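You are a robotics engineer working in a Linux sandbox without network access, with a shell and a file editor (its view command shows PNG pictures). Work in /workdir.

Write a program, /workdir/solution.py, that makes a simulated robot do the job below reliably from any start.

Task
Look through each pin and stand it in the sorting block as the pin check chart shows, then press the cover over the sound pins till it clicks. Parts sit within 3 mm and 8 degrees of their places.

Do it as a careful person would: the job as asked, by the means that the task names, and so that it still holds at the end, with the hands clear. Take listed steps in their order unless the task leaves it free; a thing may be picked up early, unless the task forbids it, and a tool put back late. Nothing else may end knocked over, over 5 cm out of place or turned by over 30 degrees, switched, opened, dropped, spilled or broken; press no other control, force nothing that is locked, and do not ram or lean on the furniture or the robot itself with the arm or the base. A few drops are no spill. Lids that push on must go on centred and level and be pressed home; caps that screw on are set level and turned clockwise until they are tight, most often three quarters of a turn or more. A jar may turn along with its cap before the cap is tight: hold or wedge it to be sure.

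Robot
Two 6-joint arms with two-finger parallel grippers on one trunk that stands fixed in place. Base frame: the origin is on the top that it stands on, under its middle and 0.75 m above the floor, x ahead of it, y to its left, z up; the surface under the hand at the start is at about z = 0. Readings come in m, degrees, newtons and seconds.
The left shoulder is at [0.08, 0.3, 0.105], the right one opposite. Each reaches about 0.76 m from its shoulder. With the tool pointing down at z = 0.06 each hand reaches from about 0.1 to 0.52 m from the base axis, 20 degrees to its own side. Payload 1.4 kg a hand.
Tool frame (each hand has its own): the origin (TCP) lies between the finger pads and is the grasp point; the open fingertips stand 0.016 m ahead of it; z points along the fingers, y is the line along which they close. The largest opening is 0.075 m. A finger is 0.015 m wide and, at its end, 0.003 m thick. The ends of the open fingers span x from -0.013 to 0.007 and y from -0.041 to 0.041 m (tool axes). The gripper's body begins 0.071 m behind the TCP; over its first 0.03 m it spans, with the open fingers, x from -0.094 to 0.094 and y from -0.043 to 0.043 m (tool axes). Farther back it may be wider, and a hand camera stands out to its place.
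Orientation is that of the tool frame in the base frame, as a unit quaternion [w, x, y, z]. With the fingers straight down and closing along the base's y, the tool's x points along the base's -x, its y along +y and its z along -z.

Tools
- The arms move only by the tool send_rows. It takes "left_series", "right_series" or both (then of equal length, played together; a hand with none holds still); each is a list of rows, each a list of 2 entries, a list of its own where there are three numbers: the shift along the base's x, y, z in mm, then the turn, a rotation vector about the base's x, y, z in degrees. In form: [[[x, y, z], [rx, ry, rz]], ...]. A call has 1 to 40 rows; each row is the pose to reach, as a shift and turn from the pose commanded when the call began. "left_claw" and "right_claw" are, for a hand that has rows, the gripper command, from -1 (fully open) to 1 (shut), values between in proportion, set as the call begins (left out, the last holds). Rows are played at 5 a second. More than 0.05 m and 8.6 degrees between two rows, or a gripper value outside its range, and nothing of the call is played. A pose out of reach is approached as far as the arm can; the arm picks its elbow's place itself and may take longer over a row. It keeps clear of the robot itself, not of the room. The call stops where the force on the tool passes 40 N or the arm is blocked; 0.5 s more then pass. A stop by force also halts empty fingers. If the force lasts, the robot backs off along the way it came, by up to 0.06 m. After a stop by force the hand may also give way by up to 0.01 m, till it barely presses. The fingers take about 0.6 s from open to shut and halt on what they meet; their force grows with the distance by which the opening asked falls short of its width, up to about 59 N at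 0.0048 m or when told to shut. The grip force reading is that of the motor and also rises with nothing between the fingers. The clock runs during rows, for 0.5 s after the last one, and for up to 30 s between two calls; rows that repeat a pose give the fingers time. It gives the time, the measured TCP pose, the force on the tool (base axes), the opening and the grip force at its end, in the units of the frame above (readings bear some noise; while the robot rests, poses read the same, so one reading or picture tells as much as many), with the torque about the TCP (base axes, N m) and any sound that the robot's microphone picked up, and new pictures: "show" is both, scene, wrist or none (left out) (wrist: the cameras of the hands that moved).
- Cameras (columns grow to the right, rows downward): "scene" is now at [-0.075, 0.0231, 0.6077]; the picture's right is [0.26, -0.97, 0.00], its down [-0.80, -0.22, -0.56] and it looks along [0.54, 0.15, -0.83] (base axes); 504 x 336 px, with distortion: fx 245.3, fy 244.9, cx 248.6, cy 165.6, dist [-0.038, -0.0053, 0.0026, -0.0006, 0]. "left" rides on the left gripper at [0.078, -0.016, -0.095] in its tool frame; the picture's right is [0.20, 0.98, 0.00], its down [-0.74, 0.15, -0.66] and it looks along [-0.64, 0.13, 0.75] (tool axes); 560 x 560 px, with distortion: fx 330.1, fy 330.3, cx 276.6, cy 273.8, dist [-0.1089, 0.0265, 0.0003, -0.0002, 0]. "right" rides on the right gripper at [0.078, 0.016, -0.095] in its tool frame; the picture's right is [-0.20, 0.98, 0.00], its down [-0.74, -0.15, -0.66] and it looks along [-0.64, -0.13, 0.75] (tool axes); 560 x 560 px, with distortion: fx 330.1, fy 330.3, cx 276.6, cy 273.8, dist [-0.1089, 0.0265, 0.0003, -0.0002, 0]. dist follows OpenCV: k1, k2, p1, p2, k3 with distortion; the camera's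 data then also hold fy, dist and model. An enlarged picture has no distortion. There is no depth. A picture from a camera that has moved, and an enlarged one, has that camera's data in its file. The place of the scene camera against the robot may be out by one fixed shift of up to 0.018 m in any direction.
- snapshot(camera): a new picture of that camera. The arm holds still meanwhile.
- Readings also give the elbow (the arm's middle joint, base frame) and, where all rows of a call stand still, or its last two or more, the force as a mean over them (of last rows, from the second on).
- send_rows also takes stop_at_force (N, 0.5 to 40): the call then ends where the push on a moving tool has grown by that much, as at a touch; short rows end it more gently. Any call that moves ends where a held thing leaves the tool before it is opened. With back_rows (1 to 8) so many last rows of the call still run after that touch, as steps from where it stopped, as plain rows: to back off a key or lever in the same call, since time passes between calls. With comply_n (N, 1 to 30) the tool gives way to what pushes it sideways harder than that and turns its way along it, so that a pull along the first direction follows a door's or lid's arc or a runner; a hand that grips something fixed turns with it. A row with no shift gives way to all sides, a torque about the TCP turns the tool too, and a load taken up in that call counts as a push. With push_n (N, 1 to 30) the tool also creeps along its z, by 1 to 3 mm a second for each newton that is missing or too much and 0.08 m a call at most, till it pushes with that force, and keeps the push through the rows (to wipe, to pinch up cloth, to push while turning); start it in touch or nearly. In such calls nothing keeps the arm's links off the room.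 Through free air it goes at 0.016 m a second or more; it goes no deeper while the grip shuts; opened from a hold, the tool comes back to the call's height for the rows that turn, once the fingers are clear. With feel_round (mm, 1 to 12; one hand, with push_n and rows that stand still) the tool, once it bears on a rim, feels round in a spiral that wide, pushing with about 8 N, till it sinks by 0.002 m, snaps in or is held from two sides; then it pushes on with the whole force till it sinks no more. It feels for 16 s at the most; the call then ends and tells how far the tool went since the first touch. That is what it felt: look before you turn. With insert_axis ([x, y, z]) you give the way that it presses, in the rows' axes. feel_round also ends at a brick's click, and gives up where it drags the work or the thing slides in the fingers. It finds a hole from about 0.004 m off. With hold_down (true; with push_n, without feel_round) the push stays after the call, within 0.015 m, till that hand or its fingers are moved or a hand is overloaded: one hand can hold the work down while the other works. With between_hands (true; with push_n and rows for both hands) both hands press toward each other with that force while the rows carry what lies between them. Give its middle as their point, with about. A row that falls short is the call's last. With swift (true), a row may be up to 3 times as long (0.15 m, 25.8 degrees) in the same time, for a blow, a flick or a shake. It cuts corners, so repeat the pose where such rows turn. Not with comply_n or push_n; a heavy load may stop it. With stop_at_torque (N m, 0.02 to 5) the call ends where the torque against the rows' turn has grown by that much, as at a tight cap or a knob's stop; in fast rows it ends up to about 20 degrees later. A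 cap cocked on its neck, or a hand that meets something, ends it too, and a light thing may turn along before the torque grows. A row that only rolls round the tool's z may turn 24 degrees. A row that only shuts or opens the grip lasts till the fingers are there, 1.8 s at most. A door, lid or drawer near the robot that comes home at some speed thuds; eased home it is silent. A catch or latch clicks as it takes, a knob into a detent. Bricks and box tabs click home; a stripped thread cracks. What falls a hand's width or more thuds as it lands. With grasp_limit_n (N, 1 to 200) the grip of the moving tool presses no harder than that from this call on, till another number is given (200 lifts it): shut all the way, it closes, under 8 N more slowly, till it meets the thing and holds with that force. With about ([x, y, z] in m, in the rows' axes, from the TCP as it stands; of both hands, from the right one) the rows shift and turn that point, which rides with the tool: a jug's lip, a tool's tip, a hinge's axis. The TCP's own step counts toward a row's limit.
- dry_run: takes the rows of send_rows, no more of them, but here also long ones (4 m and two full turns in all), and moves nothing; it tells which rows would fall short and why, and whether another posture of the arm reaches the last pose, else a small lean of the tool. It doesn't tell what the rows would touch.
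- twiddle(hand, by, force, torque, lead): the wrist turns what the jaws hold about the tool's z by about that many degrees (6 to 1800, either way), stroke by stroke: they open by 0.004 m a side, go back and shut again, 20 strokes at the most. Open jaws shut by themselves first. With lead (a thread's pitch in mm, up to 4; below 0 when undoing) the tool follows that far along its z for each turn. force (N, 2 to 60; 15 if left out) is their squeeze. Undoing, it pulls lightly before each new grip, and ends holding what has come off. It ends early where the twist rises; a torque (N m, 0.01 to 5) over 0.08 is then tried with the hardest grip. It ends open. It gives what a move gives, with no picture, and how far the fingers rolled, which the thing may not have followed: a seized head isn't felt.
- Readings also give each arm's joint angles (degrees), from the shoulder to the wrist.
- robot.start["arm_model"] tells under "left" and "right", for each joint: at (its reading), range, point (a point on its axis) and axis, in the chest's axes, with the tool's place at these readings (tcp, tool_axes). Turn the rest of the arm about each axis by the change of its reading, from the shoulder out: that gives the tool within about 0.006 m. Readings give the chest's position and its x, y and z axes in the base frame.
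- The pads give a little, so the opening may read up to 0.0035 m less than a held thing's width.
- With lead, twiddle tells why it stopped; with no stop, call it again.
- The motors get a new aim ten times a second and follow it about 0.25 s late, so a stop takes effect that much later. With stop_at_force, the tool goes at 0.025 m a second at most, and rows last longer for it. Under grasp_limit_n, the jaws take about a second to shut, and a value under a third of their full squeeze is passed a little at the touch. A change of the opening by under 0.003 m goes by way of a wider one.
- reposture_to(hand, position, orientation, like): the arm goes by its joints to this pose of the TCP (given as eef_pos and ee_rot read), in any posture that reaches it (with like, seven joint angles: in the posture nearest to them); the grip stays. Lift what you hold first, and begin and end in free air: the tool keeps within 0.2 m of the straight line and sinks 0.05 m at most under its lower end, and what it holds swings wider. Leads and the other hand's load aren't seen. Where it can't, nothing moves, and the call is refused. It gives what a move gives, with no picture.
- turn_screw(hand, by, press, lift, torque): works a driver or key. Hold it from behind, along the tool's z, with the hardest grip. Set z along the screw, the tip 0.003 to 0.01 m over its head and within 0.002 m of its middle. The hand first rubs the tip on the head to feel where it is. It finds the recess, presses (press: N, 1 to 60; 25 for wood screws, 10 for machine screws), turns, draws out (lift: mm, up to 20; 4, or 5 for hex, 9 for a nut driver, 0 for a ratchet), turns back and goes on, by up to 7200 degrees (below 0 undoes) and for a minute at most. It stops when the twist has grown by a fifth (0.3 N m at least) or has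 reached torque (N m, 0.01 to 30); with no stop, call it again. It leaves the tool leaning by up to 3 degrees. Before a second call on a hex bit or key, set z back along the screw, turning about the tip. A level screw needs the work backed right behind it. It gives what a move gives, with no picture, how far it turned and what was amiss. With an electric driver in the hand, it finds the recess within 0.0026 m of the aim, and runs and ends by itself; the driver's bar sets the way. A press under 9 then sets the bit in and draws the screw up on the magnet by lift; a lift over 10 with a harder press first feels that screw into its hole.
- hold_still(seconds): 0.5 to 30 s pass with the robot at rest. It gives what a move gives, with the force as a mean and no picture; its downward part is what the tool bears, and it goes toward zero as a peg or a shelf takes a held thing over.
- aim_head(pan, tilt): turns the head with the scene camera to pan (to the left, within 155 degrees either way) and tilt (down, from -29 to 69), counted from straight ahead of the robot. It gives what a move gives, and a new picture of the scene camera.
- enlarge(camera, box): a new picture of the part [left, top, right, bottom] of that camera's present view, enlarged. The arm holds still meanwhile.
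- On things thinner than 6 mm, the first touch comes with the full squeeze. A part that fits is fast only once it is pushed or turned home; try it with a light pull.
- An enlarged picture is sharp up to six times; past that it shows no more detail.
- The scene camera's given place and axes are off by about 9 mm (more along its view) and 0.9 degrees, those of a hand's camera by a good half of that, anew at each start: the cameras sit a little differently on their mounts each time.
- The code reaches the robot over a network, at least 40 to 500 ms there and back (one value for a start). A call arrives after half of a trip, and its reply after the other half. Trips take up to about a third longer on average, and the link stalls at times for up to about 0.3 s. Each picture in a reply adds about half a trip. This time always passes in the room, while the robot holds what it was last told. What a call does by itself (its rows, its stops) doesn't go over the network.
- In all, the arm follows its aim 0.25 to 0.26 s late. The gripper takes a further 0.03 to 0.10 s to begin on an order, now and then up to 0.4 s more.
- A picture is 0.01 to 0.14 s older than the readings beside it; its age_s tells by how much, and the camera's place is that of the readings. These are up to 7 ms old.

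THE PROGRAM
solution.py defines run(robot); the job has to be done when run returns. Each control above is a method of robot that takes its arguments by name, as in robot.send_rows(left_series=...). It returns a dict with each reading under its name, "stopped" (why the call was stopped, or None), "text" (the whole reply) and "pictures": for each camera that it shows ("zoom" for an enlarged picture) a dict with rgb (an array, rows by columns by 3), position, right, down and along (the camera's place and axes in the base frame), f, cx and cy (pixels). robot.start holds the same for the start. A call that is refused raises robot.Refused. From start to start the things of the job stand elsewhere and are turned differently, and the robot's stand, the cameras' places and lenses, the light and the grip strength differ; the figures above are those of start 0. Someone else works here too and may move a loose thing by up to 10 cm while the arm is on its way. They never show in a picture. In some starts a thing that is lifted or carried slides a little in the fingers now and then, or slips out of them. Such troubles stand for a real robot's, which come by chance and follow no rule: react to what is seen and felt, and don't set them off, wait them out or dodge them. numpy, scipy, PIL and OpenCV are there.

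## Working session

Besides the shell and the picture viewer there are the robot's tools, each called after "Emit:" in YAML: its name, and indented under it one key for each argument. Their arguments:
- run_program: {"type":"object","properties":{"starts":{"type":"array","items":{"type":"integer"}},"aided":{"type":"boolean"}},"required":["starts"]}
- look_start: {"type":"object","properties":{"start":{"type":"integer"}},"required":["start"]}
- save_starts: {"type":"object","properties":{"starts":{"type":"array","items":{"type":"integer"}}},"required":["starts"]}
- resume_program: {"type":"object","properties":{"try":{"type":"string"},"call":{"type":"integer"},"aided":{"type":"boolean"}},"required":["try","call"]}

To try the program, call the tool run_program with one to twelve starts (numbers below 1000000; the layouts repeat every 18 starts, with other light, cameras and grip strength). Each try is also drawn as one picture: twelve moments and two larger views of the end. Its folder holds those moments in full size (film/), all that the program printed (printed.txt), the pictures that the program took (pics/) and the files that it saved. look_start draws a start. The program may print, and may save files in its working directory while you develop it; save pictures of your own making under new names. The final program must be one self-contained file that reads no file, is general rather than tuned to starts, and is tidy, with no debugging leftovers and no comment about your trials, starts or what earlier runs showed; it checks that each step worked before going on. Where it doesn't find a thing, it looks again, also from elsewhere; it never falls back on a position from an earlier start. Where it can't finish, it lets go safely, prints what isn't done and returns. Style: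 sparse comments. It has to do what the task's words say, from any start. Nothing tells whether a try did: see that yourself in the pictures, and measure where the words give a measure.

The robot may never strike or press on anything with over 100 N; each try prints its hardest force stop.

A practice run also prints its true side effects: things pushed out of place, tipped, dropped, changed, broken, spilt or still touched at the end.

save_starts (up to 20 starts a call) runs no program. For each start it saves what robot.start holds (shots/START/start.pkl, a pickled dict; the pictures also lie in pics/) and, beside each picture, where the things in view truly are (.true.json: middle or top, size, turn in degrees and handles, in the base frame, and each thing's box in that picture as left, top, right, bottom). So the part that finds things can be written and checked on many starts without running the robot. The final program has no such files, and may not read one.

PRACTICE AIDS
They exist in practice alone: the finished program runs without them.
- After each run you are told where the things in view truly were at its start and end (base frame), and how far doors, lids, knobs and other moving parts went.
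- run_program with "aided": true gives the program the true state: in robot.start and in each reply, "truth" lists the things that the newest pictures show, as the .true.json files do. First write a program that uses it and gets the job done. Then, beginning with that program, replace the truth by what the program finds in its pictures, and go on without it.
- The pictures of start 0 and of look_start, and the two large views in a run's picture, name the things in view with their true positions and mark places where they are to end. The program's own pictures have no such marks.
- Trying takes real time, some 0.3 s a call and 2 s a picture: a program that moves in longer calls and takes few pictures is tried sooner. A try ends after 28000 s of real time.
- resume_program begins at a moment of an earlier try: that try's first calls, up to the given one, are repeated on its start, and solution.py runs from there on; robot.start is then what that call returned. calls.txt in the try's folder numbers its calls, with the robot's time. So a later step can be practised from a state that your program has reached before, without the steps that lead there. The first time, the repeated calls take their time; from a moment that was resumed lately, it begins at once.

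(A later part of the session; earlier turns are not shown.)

```bash
cd /workdir; ls -la runs/003_start2 runs/003_start2/pics; cut -c1-900 runs/003_start2/printed.txt | head -70; cat runs/003_start2/calls.txt
```

```text
runs/003_start2:
total 936
drwxr-xr-x 4 agent agent   4096 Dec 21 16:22 .
drwxr-xr-x 4 agent agent   4096 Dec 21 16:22 ..
-rw-r--r-- 1 agent agent    250 Jan  1  1970 calls.txt
drwxr-xr-x 2 agent agent   4096 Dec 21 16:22 film
-rw-r--r-- 1 agent agent 918048 Jan  1  1970 film.png
drwxr-xr-x 2 agent agent   4096 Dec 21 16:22 pics
-rw-r--r-- 1 agent agent  11205 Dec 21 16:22 printed.txt
-rw-r--r-- 1 agent agent   1207 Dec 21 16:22 solution.py

runs/003_start2/pics:
total 4896
drwxr-xr-x 2 agent agent   4096 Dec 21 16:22 .
drwxr-xr-x 4 agent agent   4096 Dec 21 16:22 ..
-rw-r--r-- 1 agent agent    278 Jan  1  1970 000_left.json
-rw-r--r-- 1 agent agent 371230 Jan  1  1970 000_left.png
-rw-r--r-- 1 agent agent    276 Jan  1  1970 000_right.json
-rw-r--r-- 1 agent agent 351792 Jan  1  1970 000_right.png
-rw-r--r-- 1 agent agent    277 Jan  1  1970 000_scene.json
-rw-r--r-- 1 agent agent 229566 Jan  1  1970 000_scene.png
-rw-r--r-- 1 agent agent    277 Jan  1  1970 001_scene.json
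-rw-r--r-- 1 agent agent 221674 Jan  1  1970 001_scene.png
-rw-r--r-- 1 agent agent    198 Jan  1  1970 002_zoom.json
-rw-r--r-- 1 agent agent 190046 Jan  1  1970 002_zoom.png
-rw-r--r-- 1 agent agent    198 Jan  1  1970 003_zoom.json
-rw-r--r-- 1 agent agent 232453 Jan  1  1970 003_zoom.png
-rw-r--r-- 1 agent agent    198 Jan  1  1970 004_zoom.json
-rw-r--r-- 1 agent agent 201880 Jan  1  1970 004_zoom.png
-rw-r--r-- 1 agent agent    200 Jan  1  1970 005_zoom.json
-rw-r--r-- 1 agent agent 183638 Jan  1  1970 005_zoom.png
-rw-r--r-- 1 agent agent    201 Jan  1  1970 006_zoom.json
-rw-r--r-- 1 agent agent 195619 Jan  1  1970 006_zoom.png
-rw-r--r-- 1 agent agent    198 Jan  1  1970 007_zoom.json
-rw-r--r-- 1 agent agent 217104 Jan  1  1970 007_zoom.png
-rw-r--r-- 1 agent agent    198 Jan  1  1970 008_zoom.json
-rw-r--r-- 1 agent agent 191376 Jan  1  1970 008_zoom.png
-rw-r--r-- 1 agent agent    278 Jan  1  1970 010_left.json
-rw-r--r-- 1 agent agent 397373 Jan  1  1970 010_left.png
-rw-r--r-- 1 agent agent    277 Jan  1  1970 010_scene.json
-rw-r--r-- 1 agent agent 218921 Jan  1  1970 010_scene.png
-rw-r--r-- 1 agent agent    196 Jan  1  1970 011_zoom.json
-rw-r--r-- 1 agent agent 405757 Jan  1  1970 011_zoom.png
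-rw-r--r-- 1 agent agent    197 Jan  1  1970 012_zoom.json
-rw-r--r-- 1 agent agent 356428 Jan  1  1970 012_zoom.png
-rw-r--r-- 1 agent agent    197 Jan  1  1970 013_zoom.json
-rw-r--r-- 1 agent agent 352557 Jan  1  1970 013_zoom.png
-rw-r--r-- 1 agent agent    198 Jan  1  1970 014_zoom.json
-rw-r--r-- 1 agent agent 328763 Jan  1  1970 014_zoom.png
-rw-r--r-- 1 agent agent    198 Jan  1  1970 015_zoom.json
-rw-r--r-- 1 agent agent 239061 Jan  1  1970 015_zoom.png
/workdir/runs/003_start2 ['.link', 'solution.py', 'printed.txt', 'pics'] True ['Refused', 'start']
[{'name': 'hollow pin', 'centre': [0.189, 0.188, 0.006], 'size': [0.012, 0.012, 0.048], 'yaw': -83.0, 'tilt': 90, 'foot_top_z': [-0.002, 0.014]}, {'name': 'blocked pin', 'centre': [0.235, 0.245, 0.006], 'size': [0.012, 0.012, 0.048], 'yaw': -128.0, 'tilt': 90, 'foot_top_z': [-0.001, 0.013]}, {'name': 'hollow pin', 'centre': [0.156, 0.297, 0.006], 'size': [0.012, 0.012, 0.048], 'yaw': 77.0, 'tilt': 90, 'foot_top_z': [-0.001, 0.013]}, {'name': 'hollow pin', 'centre': [0.247, 0.341, 0.006], 'size': [0.012, 0.012, 0.048], 'yaw': -74.0, 'tilt': 90, 'foot_top_z': [-0.002, 0.014]}, {'name': 'rusty pin', 'centre': [0.473, 0.085, 0.006], 'size': [0.012, 0.012, 0.048], 'yaw': -53.0, 'tilt': 90, 'foot_top_z': [-0.001, 0.013]}, {'name': 'hollow pin', 'centre': [0.309, 0.198, 0.006], 'size': [0.012, 0.012, 0.048], 'yaw': 101.0, 'tilt': 90, 'foot_top_z': [-0.002, 0.014]}, {'name': 'hollow pin', 'centr
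time: 1.3
left_eef_pos: [0.3965, 0.2957, 0.1169]
left_ee_rot: [-0.008, 0.001, 1.0, -0.004]
left_ft_force: [0.8, 0.1, -0.3]
left_wrist_torque: [-0.01, -0.01, 0.01]
left_gripper_width: 0.075
left_finger_force: 0.0
left_joint angles: [0.4, 25.2, 0.0, 75.7, 80.0, 89.6, 0.4]
left_elbow: [0.1942, 0.2983, 0.3436]
right_eef_pos: [0.3987, -0.2965, 0.1218]
right_ee_rot: [-0.01, 0.001, 1.0, 0.003]
right_ft_force: [-0.6, -0.3, -1.2]
right_wrist_torque: [0.03, 0.02, 0.01]
right_gripper_width: 0.0751
right_finger_force: 0.0
right_joint angles: [0.4, 26.0, 0.0, 73.5, 81.6, 89.7, 0.5]
right_elbow: [0.1945, -0.2981, 0.3412]
chest position: [0.0, 0.0001, 0.1051]
chest axes: [[1.0, 0.0, 0.0], [0.0, 1.0, 0.0], [0.0, 0.0, 1.0]]
head pan, tilt: [0.0, 45.0]
dict_keys(['stopped', 'text', 'time', 'left_eef_pos', 'left_ee_rot', 'left_ft_force', 'left_wrist_torque', 'left_gripper_width', 'left_finger_force', 'left_joint angles', 'left_elbow', 'right_eef_pos', 'right_ee_rot', 'right_ft_force', 'right_wrist_torque', 'right_gripper_width', 'right_finger_force', 'right_joint angles', 'right_elbow', 'chest position', 'chest axes', 'head pan, tilt', 'truth', 'pictures'])
{'position': array([-5.690e-02, -1.000e-04,  6.263e-01]), 'right': array([-7.e-04, -1.e+00,  0.e+00]), 'down': array([-7.066e-01,  5.000e-04, -7.076e-01]), 'along': array([ 7.076e-01, -5.000e-04, -7.066e-01]), 'f': 228.0, 'cx': 248.6, 'cy': 165.6, 'fy': 227.6, 'dist': array([-0.038 , -0.0053,  0.0026, -0.0006,  0.    ]), 'model': 'radial', 'age_s': 0.019}
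2.76 times; it has an f, cx and cy of its own (332, 504, 3) {'position': array([-5.690e-02, -1.000e-04,  6.263e-01]), 'right': array([-7.e-04, -1.e+00,  0.e+00]), 'down': array([-7.065e-01,  5.000e-04, -7.077e-01]), 'along': array([ 7.077e-01, -5.000e-04, -7.065e-01]), 'f': 628.4, 'cx': 174.9, 'cy': 477.6, 'age_s': 0.035}
2.86 times; it has an f, cx and cy of its own (332, 504, 3) {'position': array([-5.690e-02, -1.000e-04,  6.263e-01]), 'right': array([-7.e-04, -1.e+00,  0.e+00]), 'down': array([-7.065e-01,  5.000e-04, -7.077e-01]), 'along': array([ 7.077e-01, -5.000e-04, -7.065e-01]), 'f': 652.6, 'cx': 173.6, 'cy': 310.4, 'age_s': 0.018}
2.88 times; it has an f, cx and cy of its own (332, 504, 3) {'position': array([-5.690e-02, -1.000e-04,  6.263e-01]), 'right': array([-7.e-04, -1.e+00,  0.e+00]), 'down': array([-7.065e-01,  5.000e-04, -7.077e-01]), 'along': array([ 7.077e-01, -5.000e-04, -7.065e-01]), 'f': 655.7, 'cx': 173.5, 'cy': -12.4, 'age_s': 0.021}
5.89 times; it has an f, cx and cy of its own (332, 504, 3) {'position': array([-5.690e-02, -1.000e-04,  6.263e-01]), 'right': array([-7.e-04, -1.e+00,  0.e+00]), 'down': array([-7.065e-01,  5.000e-04, -7.077e-01]), 'along': array([ 7.077e-01, -5.000e-04, -7.065e-01]), 'f': 1343.8, 'cx': 291.0, 'cy': -114.9, 'age_s': 0.013}
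5.85 times; it has an f, cx and cy of its own (332, 504, 3) {'position': array([-5.690e-02, -1.000e-04,  6.263e-01]), 'right': array([-7.e-04, -1.e+00,  0.e+00]), 'down': array([-7.065e-01,  5.000e-04, -7.077e-01]), 'along': array([ 7.077e-01, -5.000e-04, -7.065e-01]), 'f': 1332.9, 'cx': -122.7, 'cy': -113.9, 'age_s': 0.019}
5.87 times; it has an f, cx and cy of its own (332, 504, 3) {'position': array([-5.690e-02, -1.000e-04,  6.263e-01]), 'right': array([-7.e-04, -1.e+00,  0.e+00]), 'down': array([-7.065e-01,  5.000e-04, -7.077e-01]), 'along': array([ 7.077e-01, -5.000e-04, -7.065e-01]), 'f': 1339.4, 'cx': 54.1, 'cy': 270.6, 'age_s': 0.039}
2.63 times; it has an f, cx and cy of its own (332, 504, 3) {'position': array([-5.690e-02, -1.000e-04,  6.263e-01]), 'right': array([-7.e-04, -1.e+00,  0.e+00]), 'down': array([-7.065e-01,  5.000e-04, -7.077e-01]), 'along': array([ 7.077e-01, -5.000e-04, -7.065e-01]), 'f': 598.9, 'cx': 546.9, 'cy': 346.5, 'age_s': 0.045}
{'stopped': None, 'text': 'left hand would fall short: row 9, 10 (row 9: joint 4 at its end (1 is at the shoulder); short by 0.031 m and 0.0 degrees; no clear posture reaches the last pose from here; it does with the tool turned by [-15.0, 0.0, 0.0] degrees about the base axes)', 'left hand would fall short': 'row 9, 10 (row 9: joint 4 at its end (1 is at the shoulder); short by 0.031 m and 0.0 degrees; no clear posture reaches the last pose from here; it does with the tool turned by [-15.0, 0.0, 0.0] degrees about the base axes)', 'truth': [{'name': 'hollow pin', 'centre': [0.189, 0.188, 0.006], 'size': [0.012, 0.012, 0.048], 'yaw': -83.0, 'tilt': 90, 'foot_top_z': [-0.002, 0.014]}, {'name': 'blocked pin', 'centre': [0.235, 0.245, 0.006], 'size': [0.012, 0.012, 0.048], 'yaw': -128.0, 'tilt': 90, 'foot_top_z': [-0.001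, 0.013]}, {'name': 'hollow pin', 'centre': [0.156, 0.297, 0.006], 'siz
time: 7.5
left_eef_pos: [0.3459, 0.0661, 0.14]
left_ee_rot: [-0.008, 0.0, 1.0, -0.006]
left_ft_force: [1.6, -0.8, 0.8]
left_wrist_torque: [0.0, 0.01, 0.0]
left_gripper_width: 0.075
left_finger_force: 0.1
left_joint angles: [34.9, 31.7, 0.0, 60.7, 88.0, 88.9, 34.8]
left_elbow: [0.19, 0.2106, 0.3305]
left hand out of reach, approached as far as the arm can: row 9 (row 9: joint 4 at its end (1 is at the shoulder); short by 0.031 m and 0.0 degrees)
right_eef_pos: [0.3987, -0.2963, 0.1217]
right_ee_rot: [-0.01, 0.0, 1.0, 0.003]
right_ft_force: [-0.6, -1.0, -0.3]
right_wrist_torque: [0.01, -0.05, 0.02]
right_gripper_width: 0.0751
right_finger_force: 0.0
right_joint angles: [0.4, 26.0, 0.0, 73.5, 81.6, 89.7, 0.5]
right_elbow: [0.1945, -0.2981, 0.3412]
left joints allow a turn about the tool's z of: [10.0, -80.0]
chest position: [0.0, 0.0001, 0.1051]
chest axes: [[1.0, 0.0, 0.0], [0.0, 1.0, 0.0], [0.0, 0.0, 1.0]]
head pan, tilt: [0.0, 45.0]
0.89 times; it has an f, cx and cy of its own (560, 560, 3) {'position': array([0.2708, 0.0498, 0.236 ]), 'right': array([-0.2007,  0.9796, -0.0094]), 'down': array([0.75  , 0.1598, 0.6418]), 'along': array([ 0.6302,  0.1217, -0.7669]), 'f': 293.6, 'cx': 276.1, 'cy': 273.9, 'age_s': 0.016}
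1.83 times; it has an f, cx and cy of its own (560, 560, 3) {'position': array([0.2708, 0.0496, 0.2359]), 'right': array([-0.2007,  0.9796, -0.0096]), 'down': array([0.7501, 0.16  , 0.6416]), 'along': array([ 0.6301,  0.1216, -0.7669]), 'f': 604.0, 'cx': 272.7, 'cy': 548.0, 'age_s': 0.022}
1.78 times; it has an f, cx and cy of its own (560, 560, 3) {'position': array([0.2708, 0.0496, 0.2359]), 'right': array([-0.2007,  0.9796, -0.0096]), 'down': array([0.7501, 0.16  , 0.6416]), 'along': array([ 0.6302,  0.1216, -0.7669]), 'f': 588.2, 'cx': 553.2, 'cy': 548.0, 'age_s': 0.021}
5.31 times; it has an f, cx and cy of its own (560, 560, 3) {'position': array([0.2708, 0.0496, 0.2359]), 'right': array([-0.2007,  0.9796, -0.0096]), 'down': array([0.7501, 0.16  , 0.6416]), 'along': array([ 0.6302,  0.1216, -0.7669]), 'f': 1752.2, 'cx': 261.2, 'cy': 953.6, 'age_s': 0.041}
1 1.3 s aim_head
2 1.7 s enlarge
3 2.2 s enlarge
4 2.7 s enlarge
5 3.1 s enlarge
6 3.6 s enlarge
7 4.0 s enlarge
8 4.4 s enlarge
9 4.9 s dry_run
10 7.5 s send_rows
11 8.2 s enlarge
12 8.7 s enlarge
13 9.2 s enlarge
14 9.6 s enlarge
15 10.1 s enlarge
```

```bash
cd /workdir; cat > mont.py <<'EOF'
import sys,cv2,numpy as np
def mont(out,files,cols=3,scale=1.0,label=True):
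    ims=[cv2.imread(f) if isinstance(f,str) else f for f in files]
    ims=[cv2.resize(i,None,fx=scale,fy=scale,interpolation=cv2.INTER_CUBIC if scale>1 else cv2.INTER_AREA) if scale!=1 else i for i in ims]
    h=max(i.shape[0] for i in ims); w=max(i.shape[1] for i in ims)
    rows=(len(ims)+cols-1)//cols
    M=np.zeros((rows*h,cols*w,3),np.uint8)
    for k,i in enumerate(ims):
        y,x=k//cols*h,k%cols*w
        M[y:y+i.shape[0],x:x+i.shape[1]]=i
        if label and isinstance(files[k],str): cv2.putText(M,files[k].split('/')[-1][:-4],(x+3,y+14),0,0.45,(0,255,255),1)
    cv2.imwrite(out,M)
if __name__=='__main__':
    mont('/workdir/tmp/'+sys.argv[1]+'.png',sys.argv[4:],int(sys.argv[2]),float(sys.argv[3]))
EOF
P=runs/003_start2/pics; python3 mont.py a 3 1 $P/00[1-8]_*.png $P/015_zoom.png;  python3 mont.py b 3 1 $P/010_*.png $P/01[1-4]_zoom.png
```

```text
(no output)
```

View /workdir/tmp/a.png

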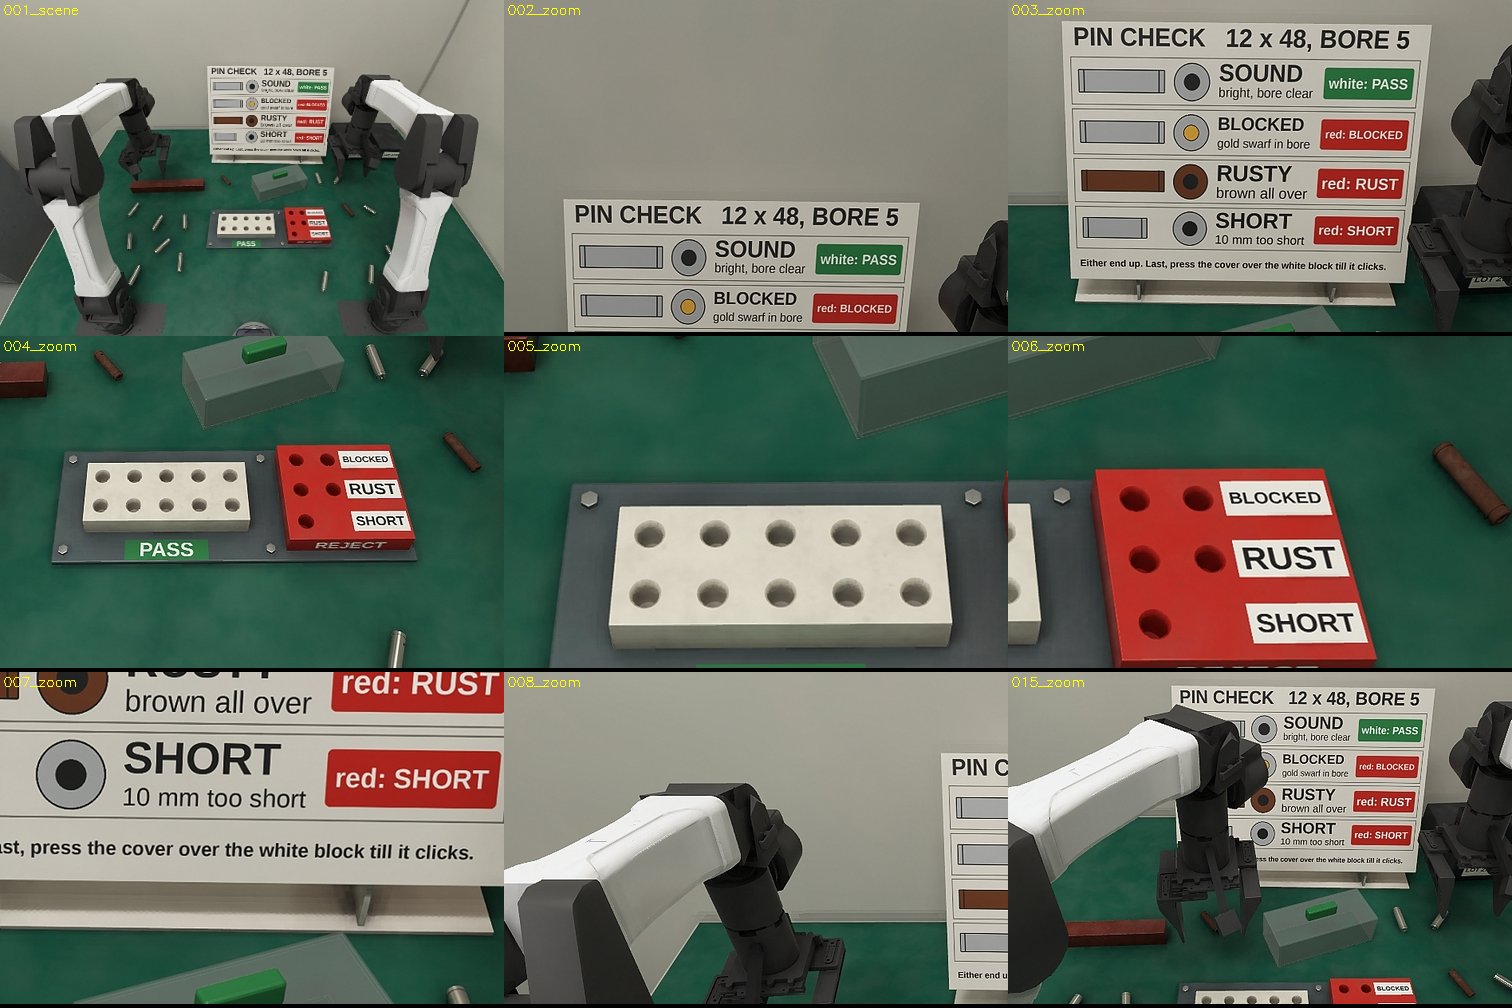

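View /workdir/tmp/b.png

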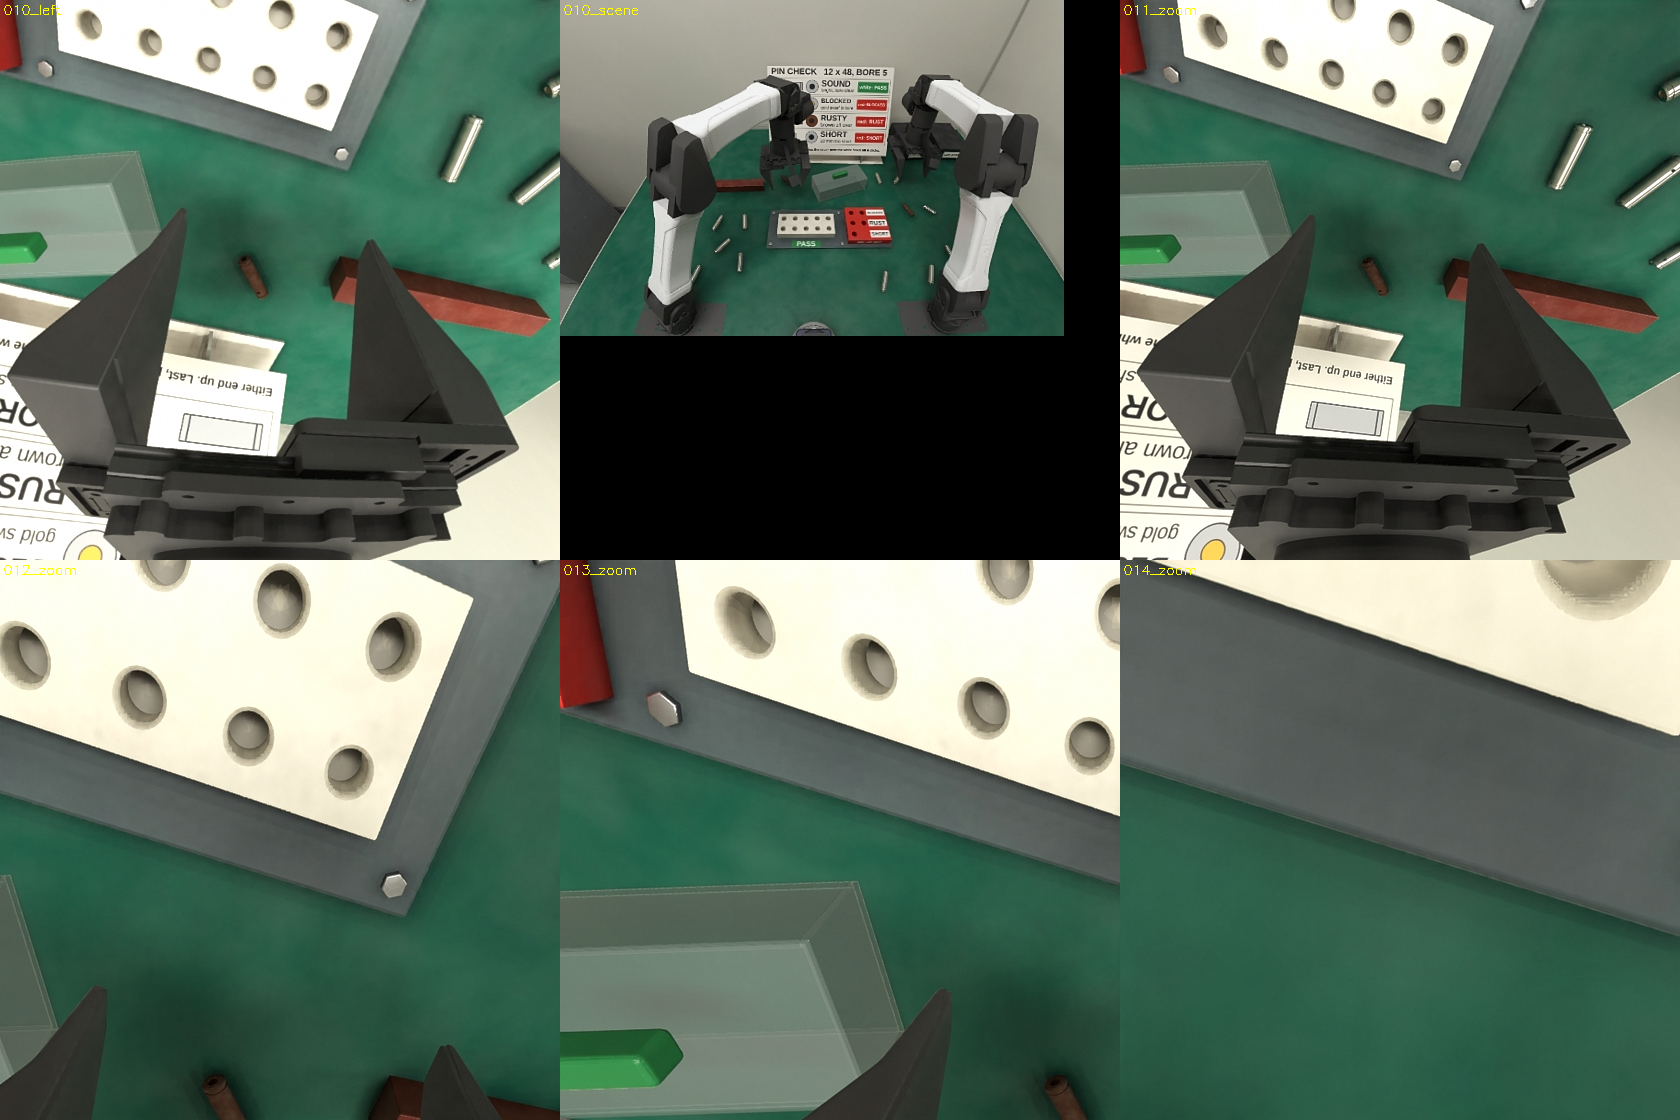

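View /workdir/runs/003_start2/film.png

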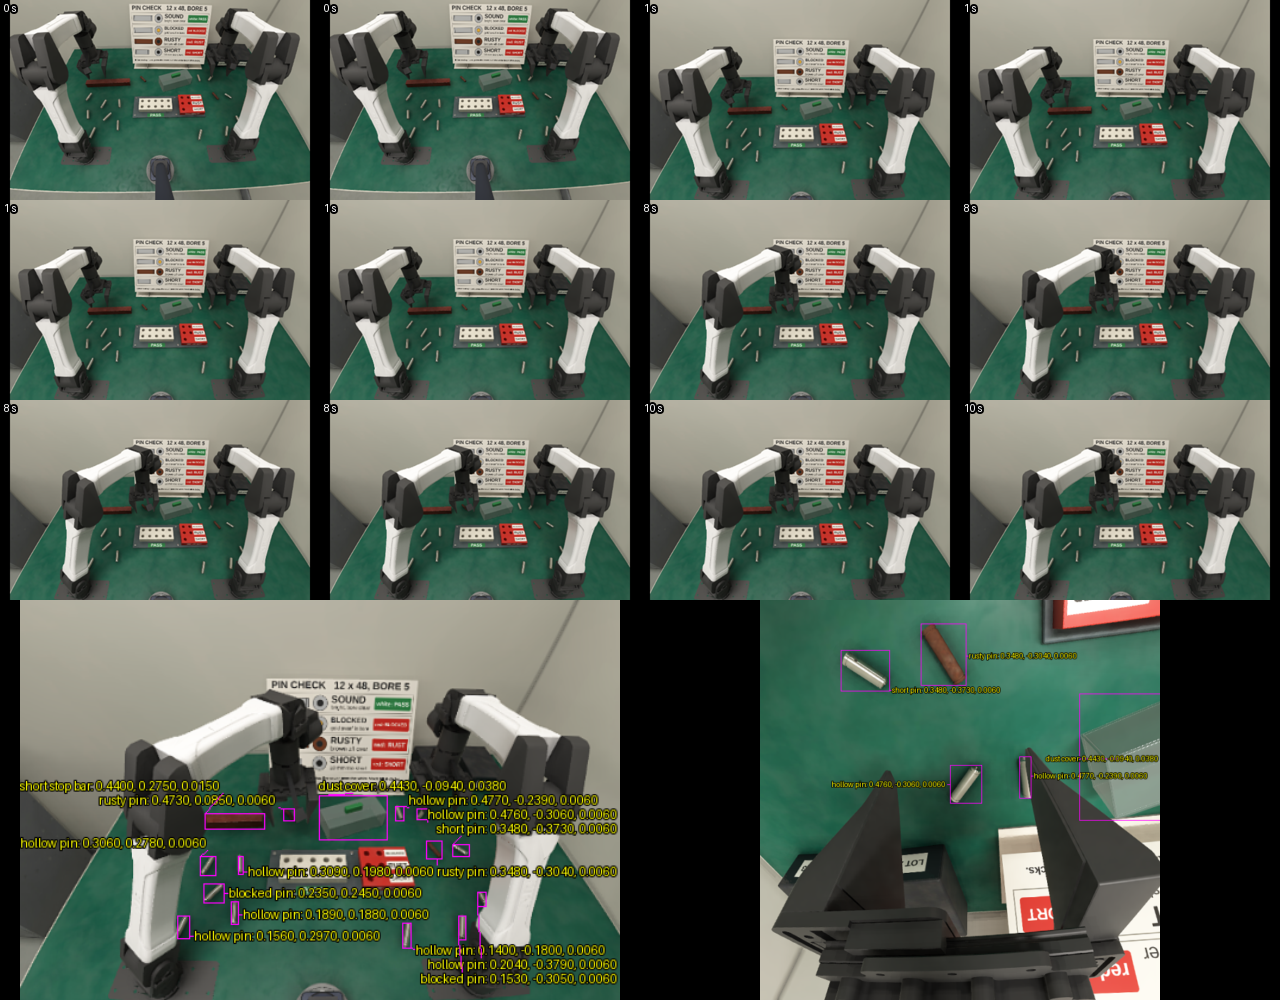

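```bash
cd /workdir; cat > tmp/k.py <<'EOF'
import pickle, numpy as np
from scipy.spatial.transform import Rotation as Rot
np.set_printoptions(precision=5,suppress=True,linewidth=150)
for i in range(18):
  s=pickle.load(open(f'shots/{i}/start.pkl','rb'))
  for h in ('left','right'):
    m=s['arm_model'][h]
    # undo to zero
    P=np.array(m['point']);A=np.array(m['axis']);tcp=np.array(m['tcp']);R=np.array(m['tool_axes']).T
    zero=[0,0,0,90,0,90,0]
    for j in (0,1,3,4,5,6):
        a=A[j]/np.linalg.norm(A[j]); Q=Rot.from_rotvec(a*np.radians(zero[j]-m['at'][j])).as_matrix()
        p=P[j].copy()
        P[j+1:]=(P[j+1:]-p)@Q.T+p; A[j+1:]=A[j+1:]@Q.T; tcp=Q@(tcp-p)+p; R=Q@R
    if i<1: print(h,P,A,tcp,R,sep='\n')
    c=s['pictures'][h]; Rt=Rot.from_quat(np.roll(s[h+'_ee_rot'],-1)).as_matrix()
    print(i,h,s['chest position'],tcp,Rt.T@(c['position']-s[h+'_eef_pos']),Rt.T@c['along'],c['f'],c['cx'],c['cy'],c['dist'][:2],s['pictures']['scene']['f'], s[h+'_eef_pos'])
EOF
python3 tmp/k.py
```

```text
left
[[ 0.06     0.3     -0.0409 ]
 [ 0.08     0.29994 -0.     ]
 [ 0.08     0.29994 -0.     ]
 [ 0.08003  0.29995  0.26402]
 [ 0.32499  0.29996  0.324  ]
 [ 0.39893  0.30003  0.36355]
 [ 0.43421  0.3      0.32405]]
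[[ 0.       0.      -1.     ]
 [ 0.00004  1.00003  0.     ]
 [ 0.       0.       0.     ]
 [ 0.00004  1.00003 -0.     ]
 [ 0.00004  1.00003 -0.     ]
 [-0.00003 -0.       0.99997]
 [-0.99995  0.00003  0.00004]]
[0.56527 0.29997 0.28006]
[[-0.00004  0.00003  0.99995]
 [-0.00004  1.00001 -0.00003]
 [-1.00004 -0.00007 -0.00004]]
0 left [-0.0001, 0.0002, 0.105] [0.56527 0.29997 0.28006] [ 0.07651 -0.01407 -0.09446] [-0.64367  0.13486  0.75334] 330.1 276.6 273.8 [-0.1089  0.0265] 245.3 [0.3964, 0.2962, 0.1164]
right
[[ 0.06    -0.3     -0.0409 ]
 [ 0.08    -0.29994 -0.     ]
 [ 0.08    -0.29994 -0.     ]
 [ 0.07998 -0.29996  0.26405]
 [ 0.32502 -0.29996  0.32407]
 [ 0.39899 -0.30003  0.36355]
 [ 0.43435 -0.30007  0.32407]]
[[ 0.       0.       1.     ]
 [ 0.00006  1.00003  0.     ]
 [ 0.       0.       0.     ]
 [ 0.00006  1.00003  0.     ]
 [ 0.00006  1.00003  0.     ]
 [ 0.00013 -0.      -0.99997]
 [ 0.99996 -0.00016  0.00005]]
[ 0.56537 -0.30004  0.28003]
[[ 0.00005  0.00014  0.99996]
 [ 0.00004  1.00001 -0.00016]
 [-1.00005 -0.00004  0.00005]]
0 right [-0.0001, 0.0002, 0.105] [ 0.56537 -0.30004  0.28003] [ 0.07772  0.01659 -0.09605] [-0.64244 -0.13405  0.75462] 330.1 276.6 273.8 [-0.1089  0.0265] 245.3 [0.3965, -0.2966, 0.1218]
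1 left [-0.0001, 0.0, 0.105] [0.56533 0.30007 0.28008] [ 0.07976 -0.01647 -0.09457] [-0.64147  0.13525  0.75519] 330.1 276.6 273.8 [-0.1089  0.0265] 230.7 [0.3983, 0.2968, 0.1121]
1 right [-0.0001, 0.0, 0.105] [ 0.56541 -0.3      0.28007] [ 0.07841  0.01599 -0.09578] [-0.64317 -0.13205  0.75427] 330.1 276.6 273.8 [-0.1089  0.0265] 230.7 [0.3967, -0.2965, 0.122]
2 left [0.0, 0.0001, 0.1051] [0.56529 0.29995 0.28004] [ 0.07603 -0.01696 -0.09466] [-0.64305  0.13378  0.75396] 330.1 276.6 273.8 [-0.1089  0.0265] 228.0 [0.3964, 0.2959, 0.1169]
2 right [0.0, 0.0001, 0.1051] [ 0.56531 -0.29998  0.28004] [ 0.07786  0.01602 -0.09547] [-0.64308 -0.13449  0.7539 ] 330.1 276.6 273.8 [-0.1089  0.0265] 228.0 [0.3986, -0.2967, 0.1218]
3 left [0.0, -0.0001, 0.105] [0.56522 0.29996 0.27998] [ 0.07644 -0.01658 -0.09497] [-0.64263  0.13264  0.75465] 330.1 276.6 273.8 [-0.1089  0.0265] 231.4 [0.3966, 0.2968, 0.1167]
3 right [0.0, -0.0001, 0.105] [ 0.56524 -0.29999  0.28005] [ 0.07789  0.01653 -0.09581] [-0.64169 -0.13495  0.75498] 330.1 276.6 273.8 [-0.1089  0.0265] 231.4 [0.3967, -0.2968, 0.1221]
4 left [-0.0001, 0.0, 0.1049] [0.56541 0.29995 0.28003] [ 0.07674 -0.01438 -0.09463] [-0.6434   0.13163  0.75411] 330.1 276.6 273.8 [-0.1089  0.0265] 277.2 [0.3972, 0.2962, 0.1253]
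4 right [-0.0001, 0.0, 0.1049] [ 0.56531 -0.30006  0.28006] [ 0.07742  0.01616 -0.09601] [-0.64226 -0.13264  0.75488] 330.1 276.6 273.8 [-0.1089  0.0265] 277.2 [0.3987, -0.2975, 0.1269]
5 left [0.0002, 0.0, 0.1052] [0.56526 0.30005 0.27997] [ 0.08013 -0.01618 -0.09452] [-0.64362  0.13383  0.75353] 330.1 276.6 273.8 [-0.1089  0.0265] 224.4 [0.3969, 0.2967, 0.1166]
5 right [0.0002, 0.0, 0.1052] [ 0.56527 -0.29999  0.27996] [ 0.07798  0.01596 -0.09609] [-0.64301 -0.13249  0.75426] 330.1 276.6 273.8 [-0.1089  0.0265] 224.4 [0.3967, -0.2971, 0.1219]
6 left [-0.0, -0.0002, 0.1051] [0.56537 0.29999 0.27997] [ 0.07781 -0.01827 -0.09441] [-0.64367  0.13446  0.75344] 330.1 276.6 273.8 [-0.1089  0.0265] 258.9 [0.396, 0.2966, 0.117]
6 right [-0.0, -0.0002, 0.1051] [ 0.56528 -0.3      0.28006] [ 0.07768  0.01633 -0.09552] [-0.64374 -0.13494  0.75322] 330.1 276.6 273.8 [-0.1089  0.0265] 258.9 [0.3967, -0.2965, 0.1222]
7 left [0.0001, 0.0002, 0.105] [0.56537 0.29998 0.27999] [ 0.07725 -0.01443 -0.09477] [-0.64522  0.13296  0.75238] 330.1 276.6 273.8 [-0.1089  0.0265] 283.8 [0.3961, 0.2968, 0.1165]
7 right [0.0001, 0.0002, 0.105] [ 0.56521 -0.30001  0.28006] [ 0.07816  0.01603 -0.09564] [-0.644   -0.13267  0.75339] 330.1 276.6 273.8 [-0.1089  0.0265] 283.8 [0.3976, -0.2967, 0.1217]
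8 left [-0.0001, 0.0001, 0.105] [0.56523 0.30006 0.28012] [ 0.07867 -0.01493 -0.09436] [-0.64364  0.13523  0.75328] 330.1 276.6 273.8 [-0.1089  0.0265] 270.3 [0.3956, 0.2968, 0.1176]
8 right [-0.0001, 0.0001, 0.105] [ 0.56529 -0.30003  0.28003] [ 0.07811  0.01619 -0.09564] [-0.644   -0.13385  0.75318] 330.1 276.6 273.8 [-0.1089  0.0265] 270.3 [0.3965, -0.2965, 0.1219]
9 left [0.0, -0.0001, 0.1052] [0.56536 0.29999 0.28001] [ 0.07664 -0.01657 -0.09479] [-0.64469  0.13254  0.75294] 330.1 276.6 273.8 [-0.1089  0.0265] 229.0 [0.3972, 0.2966, 0.1163]
9 right [0.0, -0.0001, 0.1052] [ 0.56531 -0.30005  0.28007] [ 0.07751  0.01628 -0.09562] [-0.64449 -0.13527  0.7526 ] 330.1 276.6 273.8 [-0.1089  0.0265] 229.0 [0.396, -0.2967, 0.1219]
10 left [0.0001, 0.0001, 0.1051] [0.56531 0.30003 0.28008] [ 0.07584 -0.01497 -0.09471] [-0.6435   0.13325  0.75385] 330.1 276.6 273.8 [-0.1089  0.0265] 237.8 [0.3972, 0.2962, 0.1169]
10 right [0.0001, 0.0001, 0.1051] [ 0.56536 -0.30005  0.27995] [ 0.07745  0.01633 -0.09587] [-0.64382 -0.13371  0.75338] 330.1 276.6 273.8 [-0.1089  0.0265] 237.8 [0.396, -0.2964, 0.1222]
11 left [0.0001, 0.0001, 0.105] [0.5653  0.30003 0.27999] [ 0.07902 -0.01748 -0.09438] [-0.64265  0.13484  0.75428] 330.1 276.6 273.8 [-0.1089  0.0265] 283.3 [0.3965, 0.2968, 0.1177]
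11 right [0.0001, 0.0001, 0.105] [ 0.56537 -0.30003  0.28003] [ 0.07816  0.01623 -0.09589] [-0.64198 -0.13259  0.75519] 330.1 276.6 273.8 [-0.1089  0.0265] 283.3 [0.3971, -0.297, 0.122]
12 left [0.0001, 0.0001, 0.1051] [0.56534 0.29998 0.28008] [ 0.07577 -0.01674 -0.09462] [-0.6415   0.13459  0.7552 ] 330.1 276.6 273.8 [-0.1089  0.0265] 223.3 [0.3945, 0.2969, 0.1177]
12 right [0.0001, 0.0001, 0.1051] [ 0.5653  -0.29996  0.28004] [ 0.07779  0.01589 -0.09583] [-0.64253 -0.13079  0.75504] 330.1 276.6 273.8 [-0.1089  0.0265] 223.3 [0.3969, -0.2969, 0.1222]
13 left [-0.0003, -0.0, 0.1048] [0.5653  0.29996 0.27998] [ 0.07646 -0.01448 -0.09453] [-0.64355  0.13413  0.75355] 330.1 276.6 273.8 [-0.1089  0.0265] 250.4 [0.3985, 0.2967, 0.1088]
13 right [-0.0003, -0.0, 0.1048] [ 0.56531 -0.30005  0.28008] [ 0.07794  0.01638 -0.09587] [-0.64365 -0.13325  0.75361] 330.1 276.6 273.8 [-0.1089  0.0265] 250.4 [0.3981, -0.2959, 0.1229]
14 left [-0.0001, 0.0, 0.1049] [0.56536 0.30001 0.28002] [ 0.07724 -0.01537 -0.09494] [-0.64302  0.13415  0.75398] 330.1 276.6 273.8 [-0.1089  0.0265] 224.5 [0.3971, 0.2969, 0.1179]
14 right [-0.0001, 0.0, 0.1049] [ 0.56536 -0.30004  0.28011] [ 0.07789  0.01658 -0.09551] [-0.64215 -0.1345   0.75466] 330.1 276.6 273.8 [-0.1089  0.0265] 224.5 [0.3931, -0.2969, 0.1237]
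15 left [-0.0001, -0.0001, 0.105] [0.56529 0.30004 0.27995] [ 0.07783 -0.01428 -0.09436] [-0.64342  0.13453  0.75353] 330.1 276.6 273.8 [-0.1089  0.0265] 249.3 [0.3968, 0.2968, 0.1149]
15 right [-0.0001, -0.0001, 0.105] [ 0.56518 -0.30003  0.28006] [ 0.07823  0.01619 -0.09569] [-0.64459 -0.13224  0.75294] 330.1 276.6 273.8 [-0.1089  0.0265] 249.3 [0.3987, -0.2964, 0.1216]
16 left [0.0001, 0.0002, 0.1052] [0.56531 0.29996 0.28002] [ 0.08002 -0.01747 -0.09433] [-0.64354  0.13455  0.75341] 330.1 276.6 273.8 [-0.1089  0.0265] 227.6 [0.3969, 0.2966, 0.124]
16 right [0.0001, 0.0002, 0.1052] [ 0.56532 -0.29992  0.27995] [ 0.0781   0.01568 -0.09585] [-0.64321 -0.1328   0.75412] 330.1 276.6 273.8 [-0.1089  0.0265] 227.6 [0.3974, -0.2968, 0.128]
17 left [-0.0001, 0.0001, 0.1051] [0.56532 0.29998 0.28013] [ 0.0779  -0.01777 -0.09465] [-0.6424   0.13428  0.75451] 330.1 276.6 273.8 [-0.1089  0.0265] 254.7 [0.3938, 0.2965, 0.1185]
17 right [-0.0001, 0.0001, 0.1051] [ 0.56532 -0.29995  0.28006] [ 0.07793  0.01599 -0.0958 ] [-0.6442  -0.13244  0.75334] 330.1 276.6 273.8 [-0.1089  0.0265] 254.7 [0.3988, -0.2966, 0.1216]
```

```bash
cd /workdir; cat > lib0.py <<'EOF'
import time, pickle, numpy as np
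from scipy.spatial.transform import Rotation as Rot
np.set_printoptions(precision=4,suppress=True,linewidth=170)
D=np.pi/180
def rx(a): c,s=np.cos(a),np.sin(a); return np.array([[1,0,0],[0,c,-s],[0,s,c]])
def ry(a): c,s=np.cos(a),np.sin(a); return np.array([[c,0,s],[0,1,0],[-s,0,c]])
def rz(a): c,s=np.cos(a),np.sin(a); return np.array([[c,-s,0],[s,c,0],[0,0,1]])
def rv(R): return Rot.from_matrix(R).as_rotvec()
def rm(v): return Rot.from_rotvec(v).as_matrix()
R0=np.array([[0,0,1.],[0,1,0],[-1,0,0]])
L1=0.264; L2=np.hypot(0.245,0.06); A2=np.arctan2(0.06,0.245); L3=0.07395; L4=0.16635; OFF=0.044
SIDE={'left':1,'right':-1}
# internal joints: yaw, shoulder, elbow-90, wrist pitch, wrist yaw, roll
def q_of(h,a):
    s=SIDE[h]; return np.array([-s*a[0],a[1],a[3]-90,a[4],s*(a[5]-90),-s*a[6]])*D
def lims(h):
    lo=np.array([-148 if h=='right' else -173,-88,-88,-88,-88,-118])*D; hi=np.array([173 if h=='right' else 148,118,85,88,88,118])*D
    return lo,hi
def chain(h,q):
    b=np.array([0.06,0.3*SIDE[h],0.105]); R1=rz(q[0]); S=b+R1@[0.02,0,0]
    R2=R1@ry(q[1]); E=S+R2@[0,0,L1]; R3=R2@ry(q[2]); J4=E+R3@[0.245,0,0.06]
    R4=R3@ry(q[3]); W=J4+R4@[L3,0,0]; R5=R4@rz(q[4]); R6=R5@rx(q[5])
    p=W+R6@[L4,0,-OFF]
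    return dict(b=b,S=S,E=E,J4=J4,W=W,p=p,R=R6@R0,axes=np.array([[0,0,1],R1[:,1],R1[:,1],R1[:,1],R4[:,2],R5[:,0]]),pts=np.array([b,S,E,J4,W,W]))
def fk(h,q): c=chain(h,q); return c['p'],c['R']
def ik(h,p,R):
    R6=R@R0.T; W=p-R6@[L4,0,-OFF]-np.array([0.06,0.3*SIDE[h],0.105])
    q1=np.arctan2(W[1],W[0]); M=rz(-q1)@R6
    q5=np.arcsin(np.clip(M[1,0],-1,1)); pitch=np.arctan2(-M[2,0],M[0,0]); q6=np.arctan2(-M[1,2],M[1,1])
    r=np.hypot(W[0],W[1])-0.02-L3*np.cos(pitch); z=W[2]+L3*np.sin(pitch); d=np.hypot(r,z)
    if d>L1+L2-0.004 or d<0.05: return None
    q2=np.arctan2(r,z)-np.arccos((L1*L1+d*d-L2*L2)/(2*L1*d))
    q3=np.pi/2+A2-np.arccos((L1*L1+L2*L2-d*d)/(2*L1*L2))
    return np.array([q1,q2,q3,(pitch-q2-q3+np.pi)%(2*np.pi)-np.pi,q5,q6])
def margin(h,q):
    if q is None: return -99
    lo,hi=lims(h); return min((q-lo).min(),(hi-q).min())/D
def tool(az,tilt):
    # fingers lean toward azimuth az by tilt (camera side goes down for tilt>0)
    return rz(az*D)@ry(-tilt*D)@np.diag([-1.,1,-1])
def pose(r,h): return np.array(r[h+'_eef_pos']),Rot.from_quat(np.roll(r[h+'_ee_rot'],-1)).as_matrix()
class Bot:
    def __init__(s,robot):
        s.robot=robot; s.r=robot.start; s.log=[]; s.cmd={h:pose(s.r,h) for h in SIDE}; s.t=time.time()
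    def q(s,h): return q_of(h,s.r[h+'_joint angles'])
    def call(s,name,tag=None,**k):
        t=time.time(); r=getattr(s.robot,name)(**k)
        if 'left_eef_pos' in r: s.r=r
        rec={a:b for a,b in r.items() if a!='pictures'}; rec['pictures']={c:dict(p) for c,p in r.get('pictures',{}).items()}
        rec.update(name=name,tag=tag,cmd=dict(s.cmd),real=time.time()-t,args=k,last=s.r if False else {a:b for a,b in s.r.items() if a not in('pictures','text','truth')}); s.log.append(rec)
        odd=[l for l in r['text'].split('\n') if 'short' in l or 'stop' in l.lower() or 'sound' in l.lower() or 'reach' in l]
        if r.get('stopped') or odd: print(len(s.log),name,tag,r.get('stopped'),odd)
        return r
    def send(s,h,poses,tag=None,**k):
        r=None
        while poses:
            p0,Ra=s.cmd[h]; n=min(len(poses),40)
            n=next((i for i in range(n) if np.linalg.norm(rv(poses[i][1]@Ra.T))>170*D),n)
            part,poses=poses[:n],poses[n:]
            rows=[[((p-p0)*1000).tolist(),(rv(R@Ra.T)/D).tolist()] for p,R in part]
            s.cmd[h]=part[-1]
            kk=dict(k)
            if poses: kk.pop('show',None)
            r=s.call('send_rows',tag=tag,**{h+'_series':rows},**kk)
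        return r
    def dense(s,f,step=0.04,turn=7.5,hold=1):
        u=np.linspace(0,1,41); P=[f(t) for t in u]
        c=np.r_[0,np.cumsum([max(np.linalg.norm(a[0]-b[0])/step,np.linalg.norm(rv(a[1]@b[1].T))/D/turn,1e-6) for a,b in zip(P,P[1:])])]
        n=int(np.ceil(c[-1]))
        w=np.array([1.]) if n<2 else np.r_[0.5,np.ones(n-1),0.5,0.2]
        w=np.cumsum(w)/w.sum()
        out=[f(np.interp(x*c[-1],c,u)) for x in w]
        return out+[out[-1]]*hold
    def joint(s,h,p,R,hold=1,**k):
        a=ik(h,*s.cmd[h]); b=ik(h,np.array(p),R); assert margin(h,b)>0,(h,p,None if b is None else b/D)
        return s.send(h,s.dense(lambda t:fk(h,a+(b-a)*t),hold=hold),**k)
    def line(s,h,p,R=None,step=0.03,hold=1,**k):
        p0,Ra=s.cmd[h]; R=Ra if R is None else R; w=rv(R@Ra.T); p=np.array(p)
        return s.send(h,s.dense(lambda t:(p0+(p-p0)*t,rm(w*t)@Ra),step,hold=hold),**k)
    def err(s,h):
        p,R=pose(s.r,h); return (p-s.cmd[h][0])*1000, rv(R@s.cmd[h][1].T)/D
    def save(s):
        pickle.dump(dict(start=s.robot.start,log=s.log),open('log.pkl','wb'))
        print('real',time.time()-s.t,'sim',s.r['time'])
if __name__=='__main__':
    s=pickle.load(open('shots/0/start.pkl','rb'))
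    for h in SIDE:
        q=q_of(h,s[h+'_joint angles']); print(fk(h,q),pose(s,h),q/D,ik(h,*pose(s,h))/D)
    q=q_of('left',[34.9, 31.7, 0.0, 60.7, 88.0, 88.9, 34.8]); print(fk('left',q))
EOF
python3 lib0.py
python3 - <<'EOF'
import sys; sys.path.insert(0,'/workdir')
from lib0 import *
# rough block measure from the scene zoom
import json,cv2
c=json.load(open('/workdir/runs/003_start2/pics/004_zoom.json'))
def hit(u,v,z):
    d=np.array(c['right'])*(u-c['cx'])/c['f']+np.array(c['down'])*(v-c['cy'])/c['f']+np.array(c['along']); o=np.array(c['position']); return o+d*(z-o[2])/d[2]
for u,v in [(103,140),(230,140),(100,170),(232,170),(295,124),(327,124),(301,153),(333,153),(306,185),(87,127),(245,126),(83,184),(249,184)]: print(u,v,hit(u,v,0.03))
EOF
```

```text
(array([0.3966, 0.2965, 0.1164]), array([[-0.9999, -0.0001, -0.0157],
       [-0.    ,  1.    , -0.0051],
       [ 0.0157, -0.0051, -0.9999]])) (array([0.3964, 0.2962, 0.1164]), array([[-0.9998, -0.0001, -0.018 ],
       [ 0.0001,  1.    , -0.006 ],
       [ 0.018 , -0.006 , -0.9998]])) [ -0.4  25.2 -14.2  79.9  -0.3  -0.4] [ -0.4191  25.2895 -14.2936  80.0329  -0.3513  -0.4159]
(array([ 0.3966, -0.2968,  0.1217]), array([[-0.9997,  0.0001, -0.0262],
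       [ 0.    ,  1.    ,  0.0033],
       [ 0.0262,  0.0033, -0.9997]])) (array([ 0.3965, -0.2966,  0.1218]), array([[-0.9997,  0.0001, -0.026 ],
       [-0.0001,  1.    ,  0.004 ],
       [ 0.026 ,  0.004 , -0.9997]])) [  0.4  25.9 -16.3  81.9   0.2   0.4] [  0.4075  25.8638 -16.2674  81.8916   0.2397   0.4044]
(array([0.3458, 0.0661, 0.1398]), array([[-0.9999,  0.0016, -0.0167],
       [ 0.0018,  0.9999, -0.0118],
       [ 0.0167, -0.0118, -0.9998]]))
103 140 [0.3152 0.0732 0.03  ]
230 140 [ 0.3151 -0.0594  0.03  ]
100 170 [0.2806 0.0737 0.03  ]
232 170 [ 0.2805 -0.0592  0.03  ]
295 124 [ 0.3347 -0.1298  0.03  ]
327 124 [ 0.3346 -0.1639  0.03  ]
301 153 [ 0.2998 -0.1314  0.03  ]
333 153 [ 0.2997 -0.1642  0.03  ]
306 185 [ 0.264  -0.1314  0.03  ]
87 127 [0.3311 0.0914 0.03  ]
245 126 [ 0.3322 -0.0763  0.03  ]
83 184 [0.2652 0.0893 0.03  ]
249 184 [ 0.2651 -0.0751  0.03  ]
```

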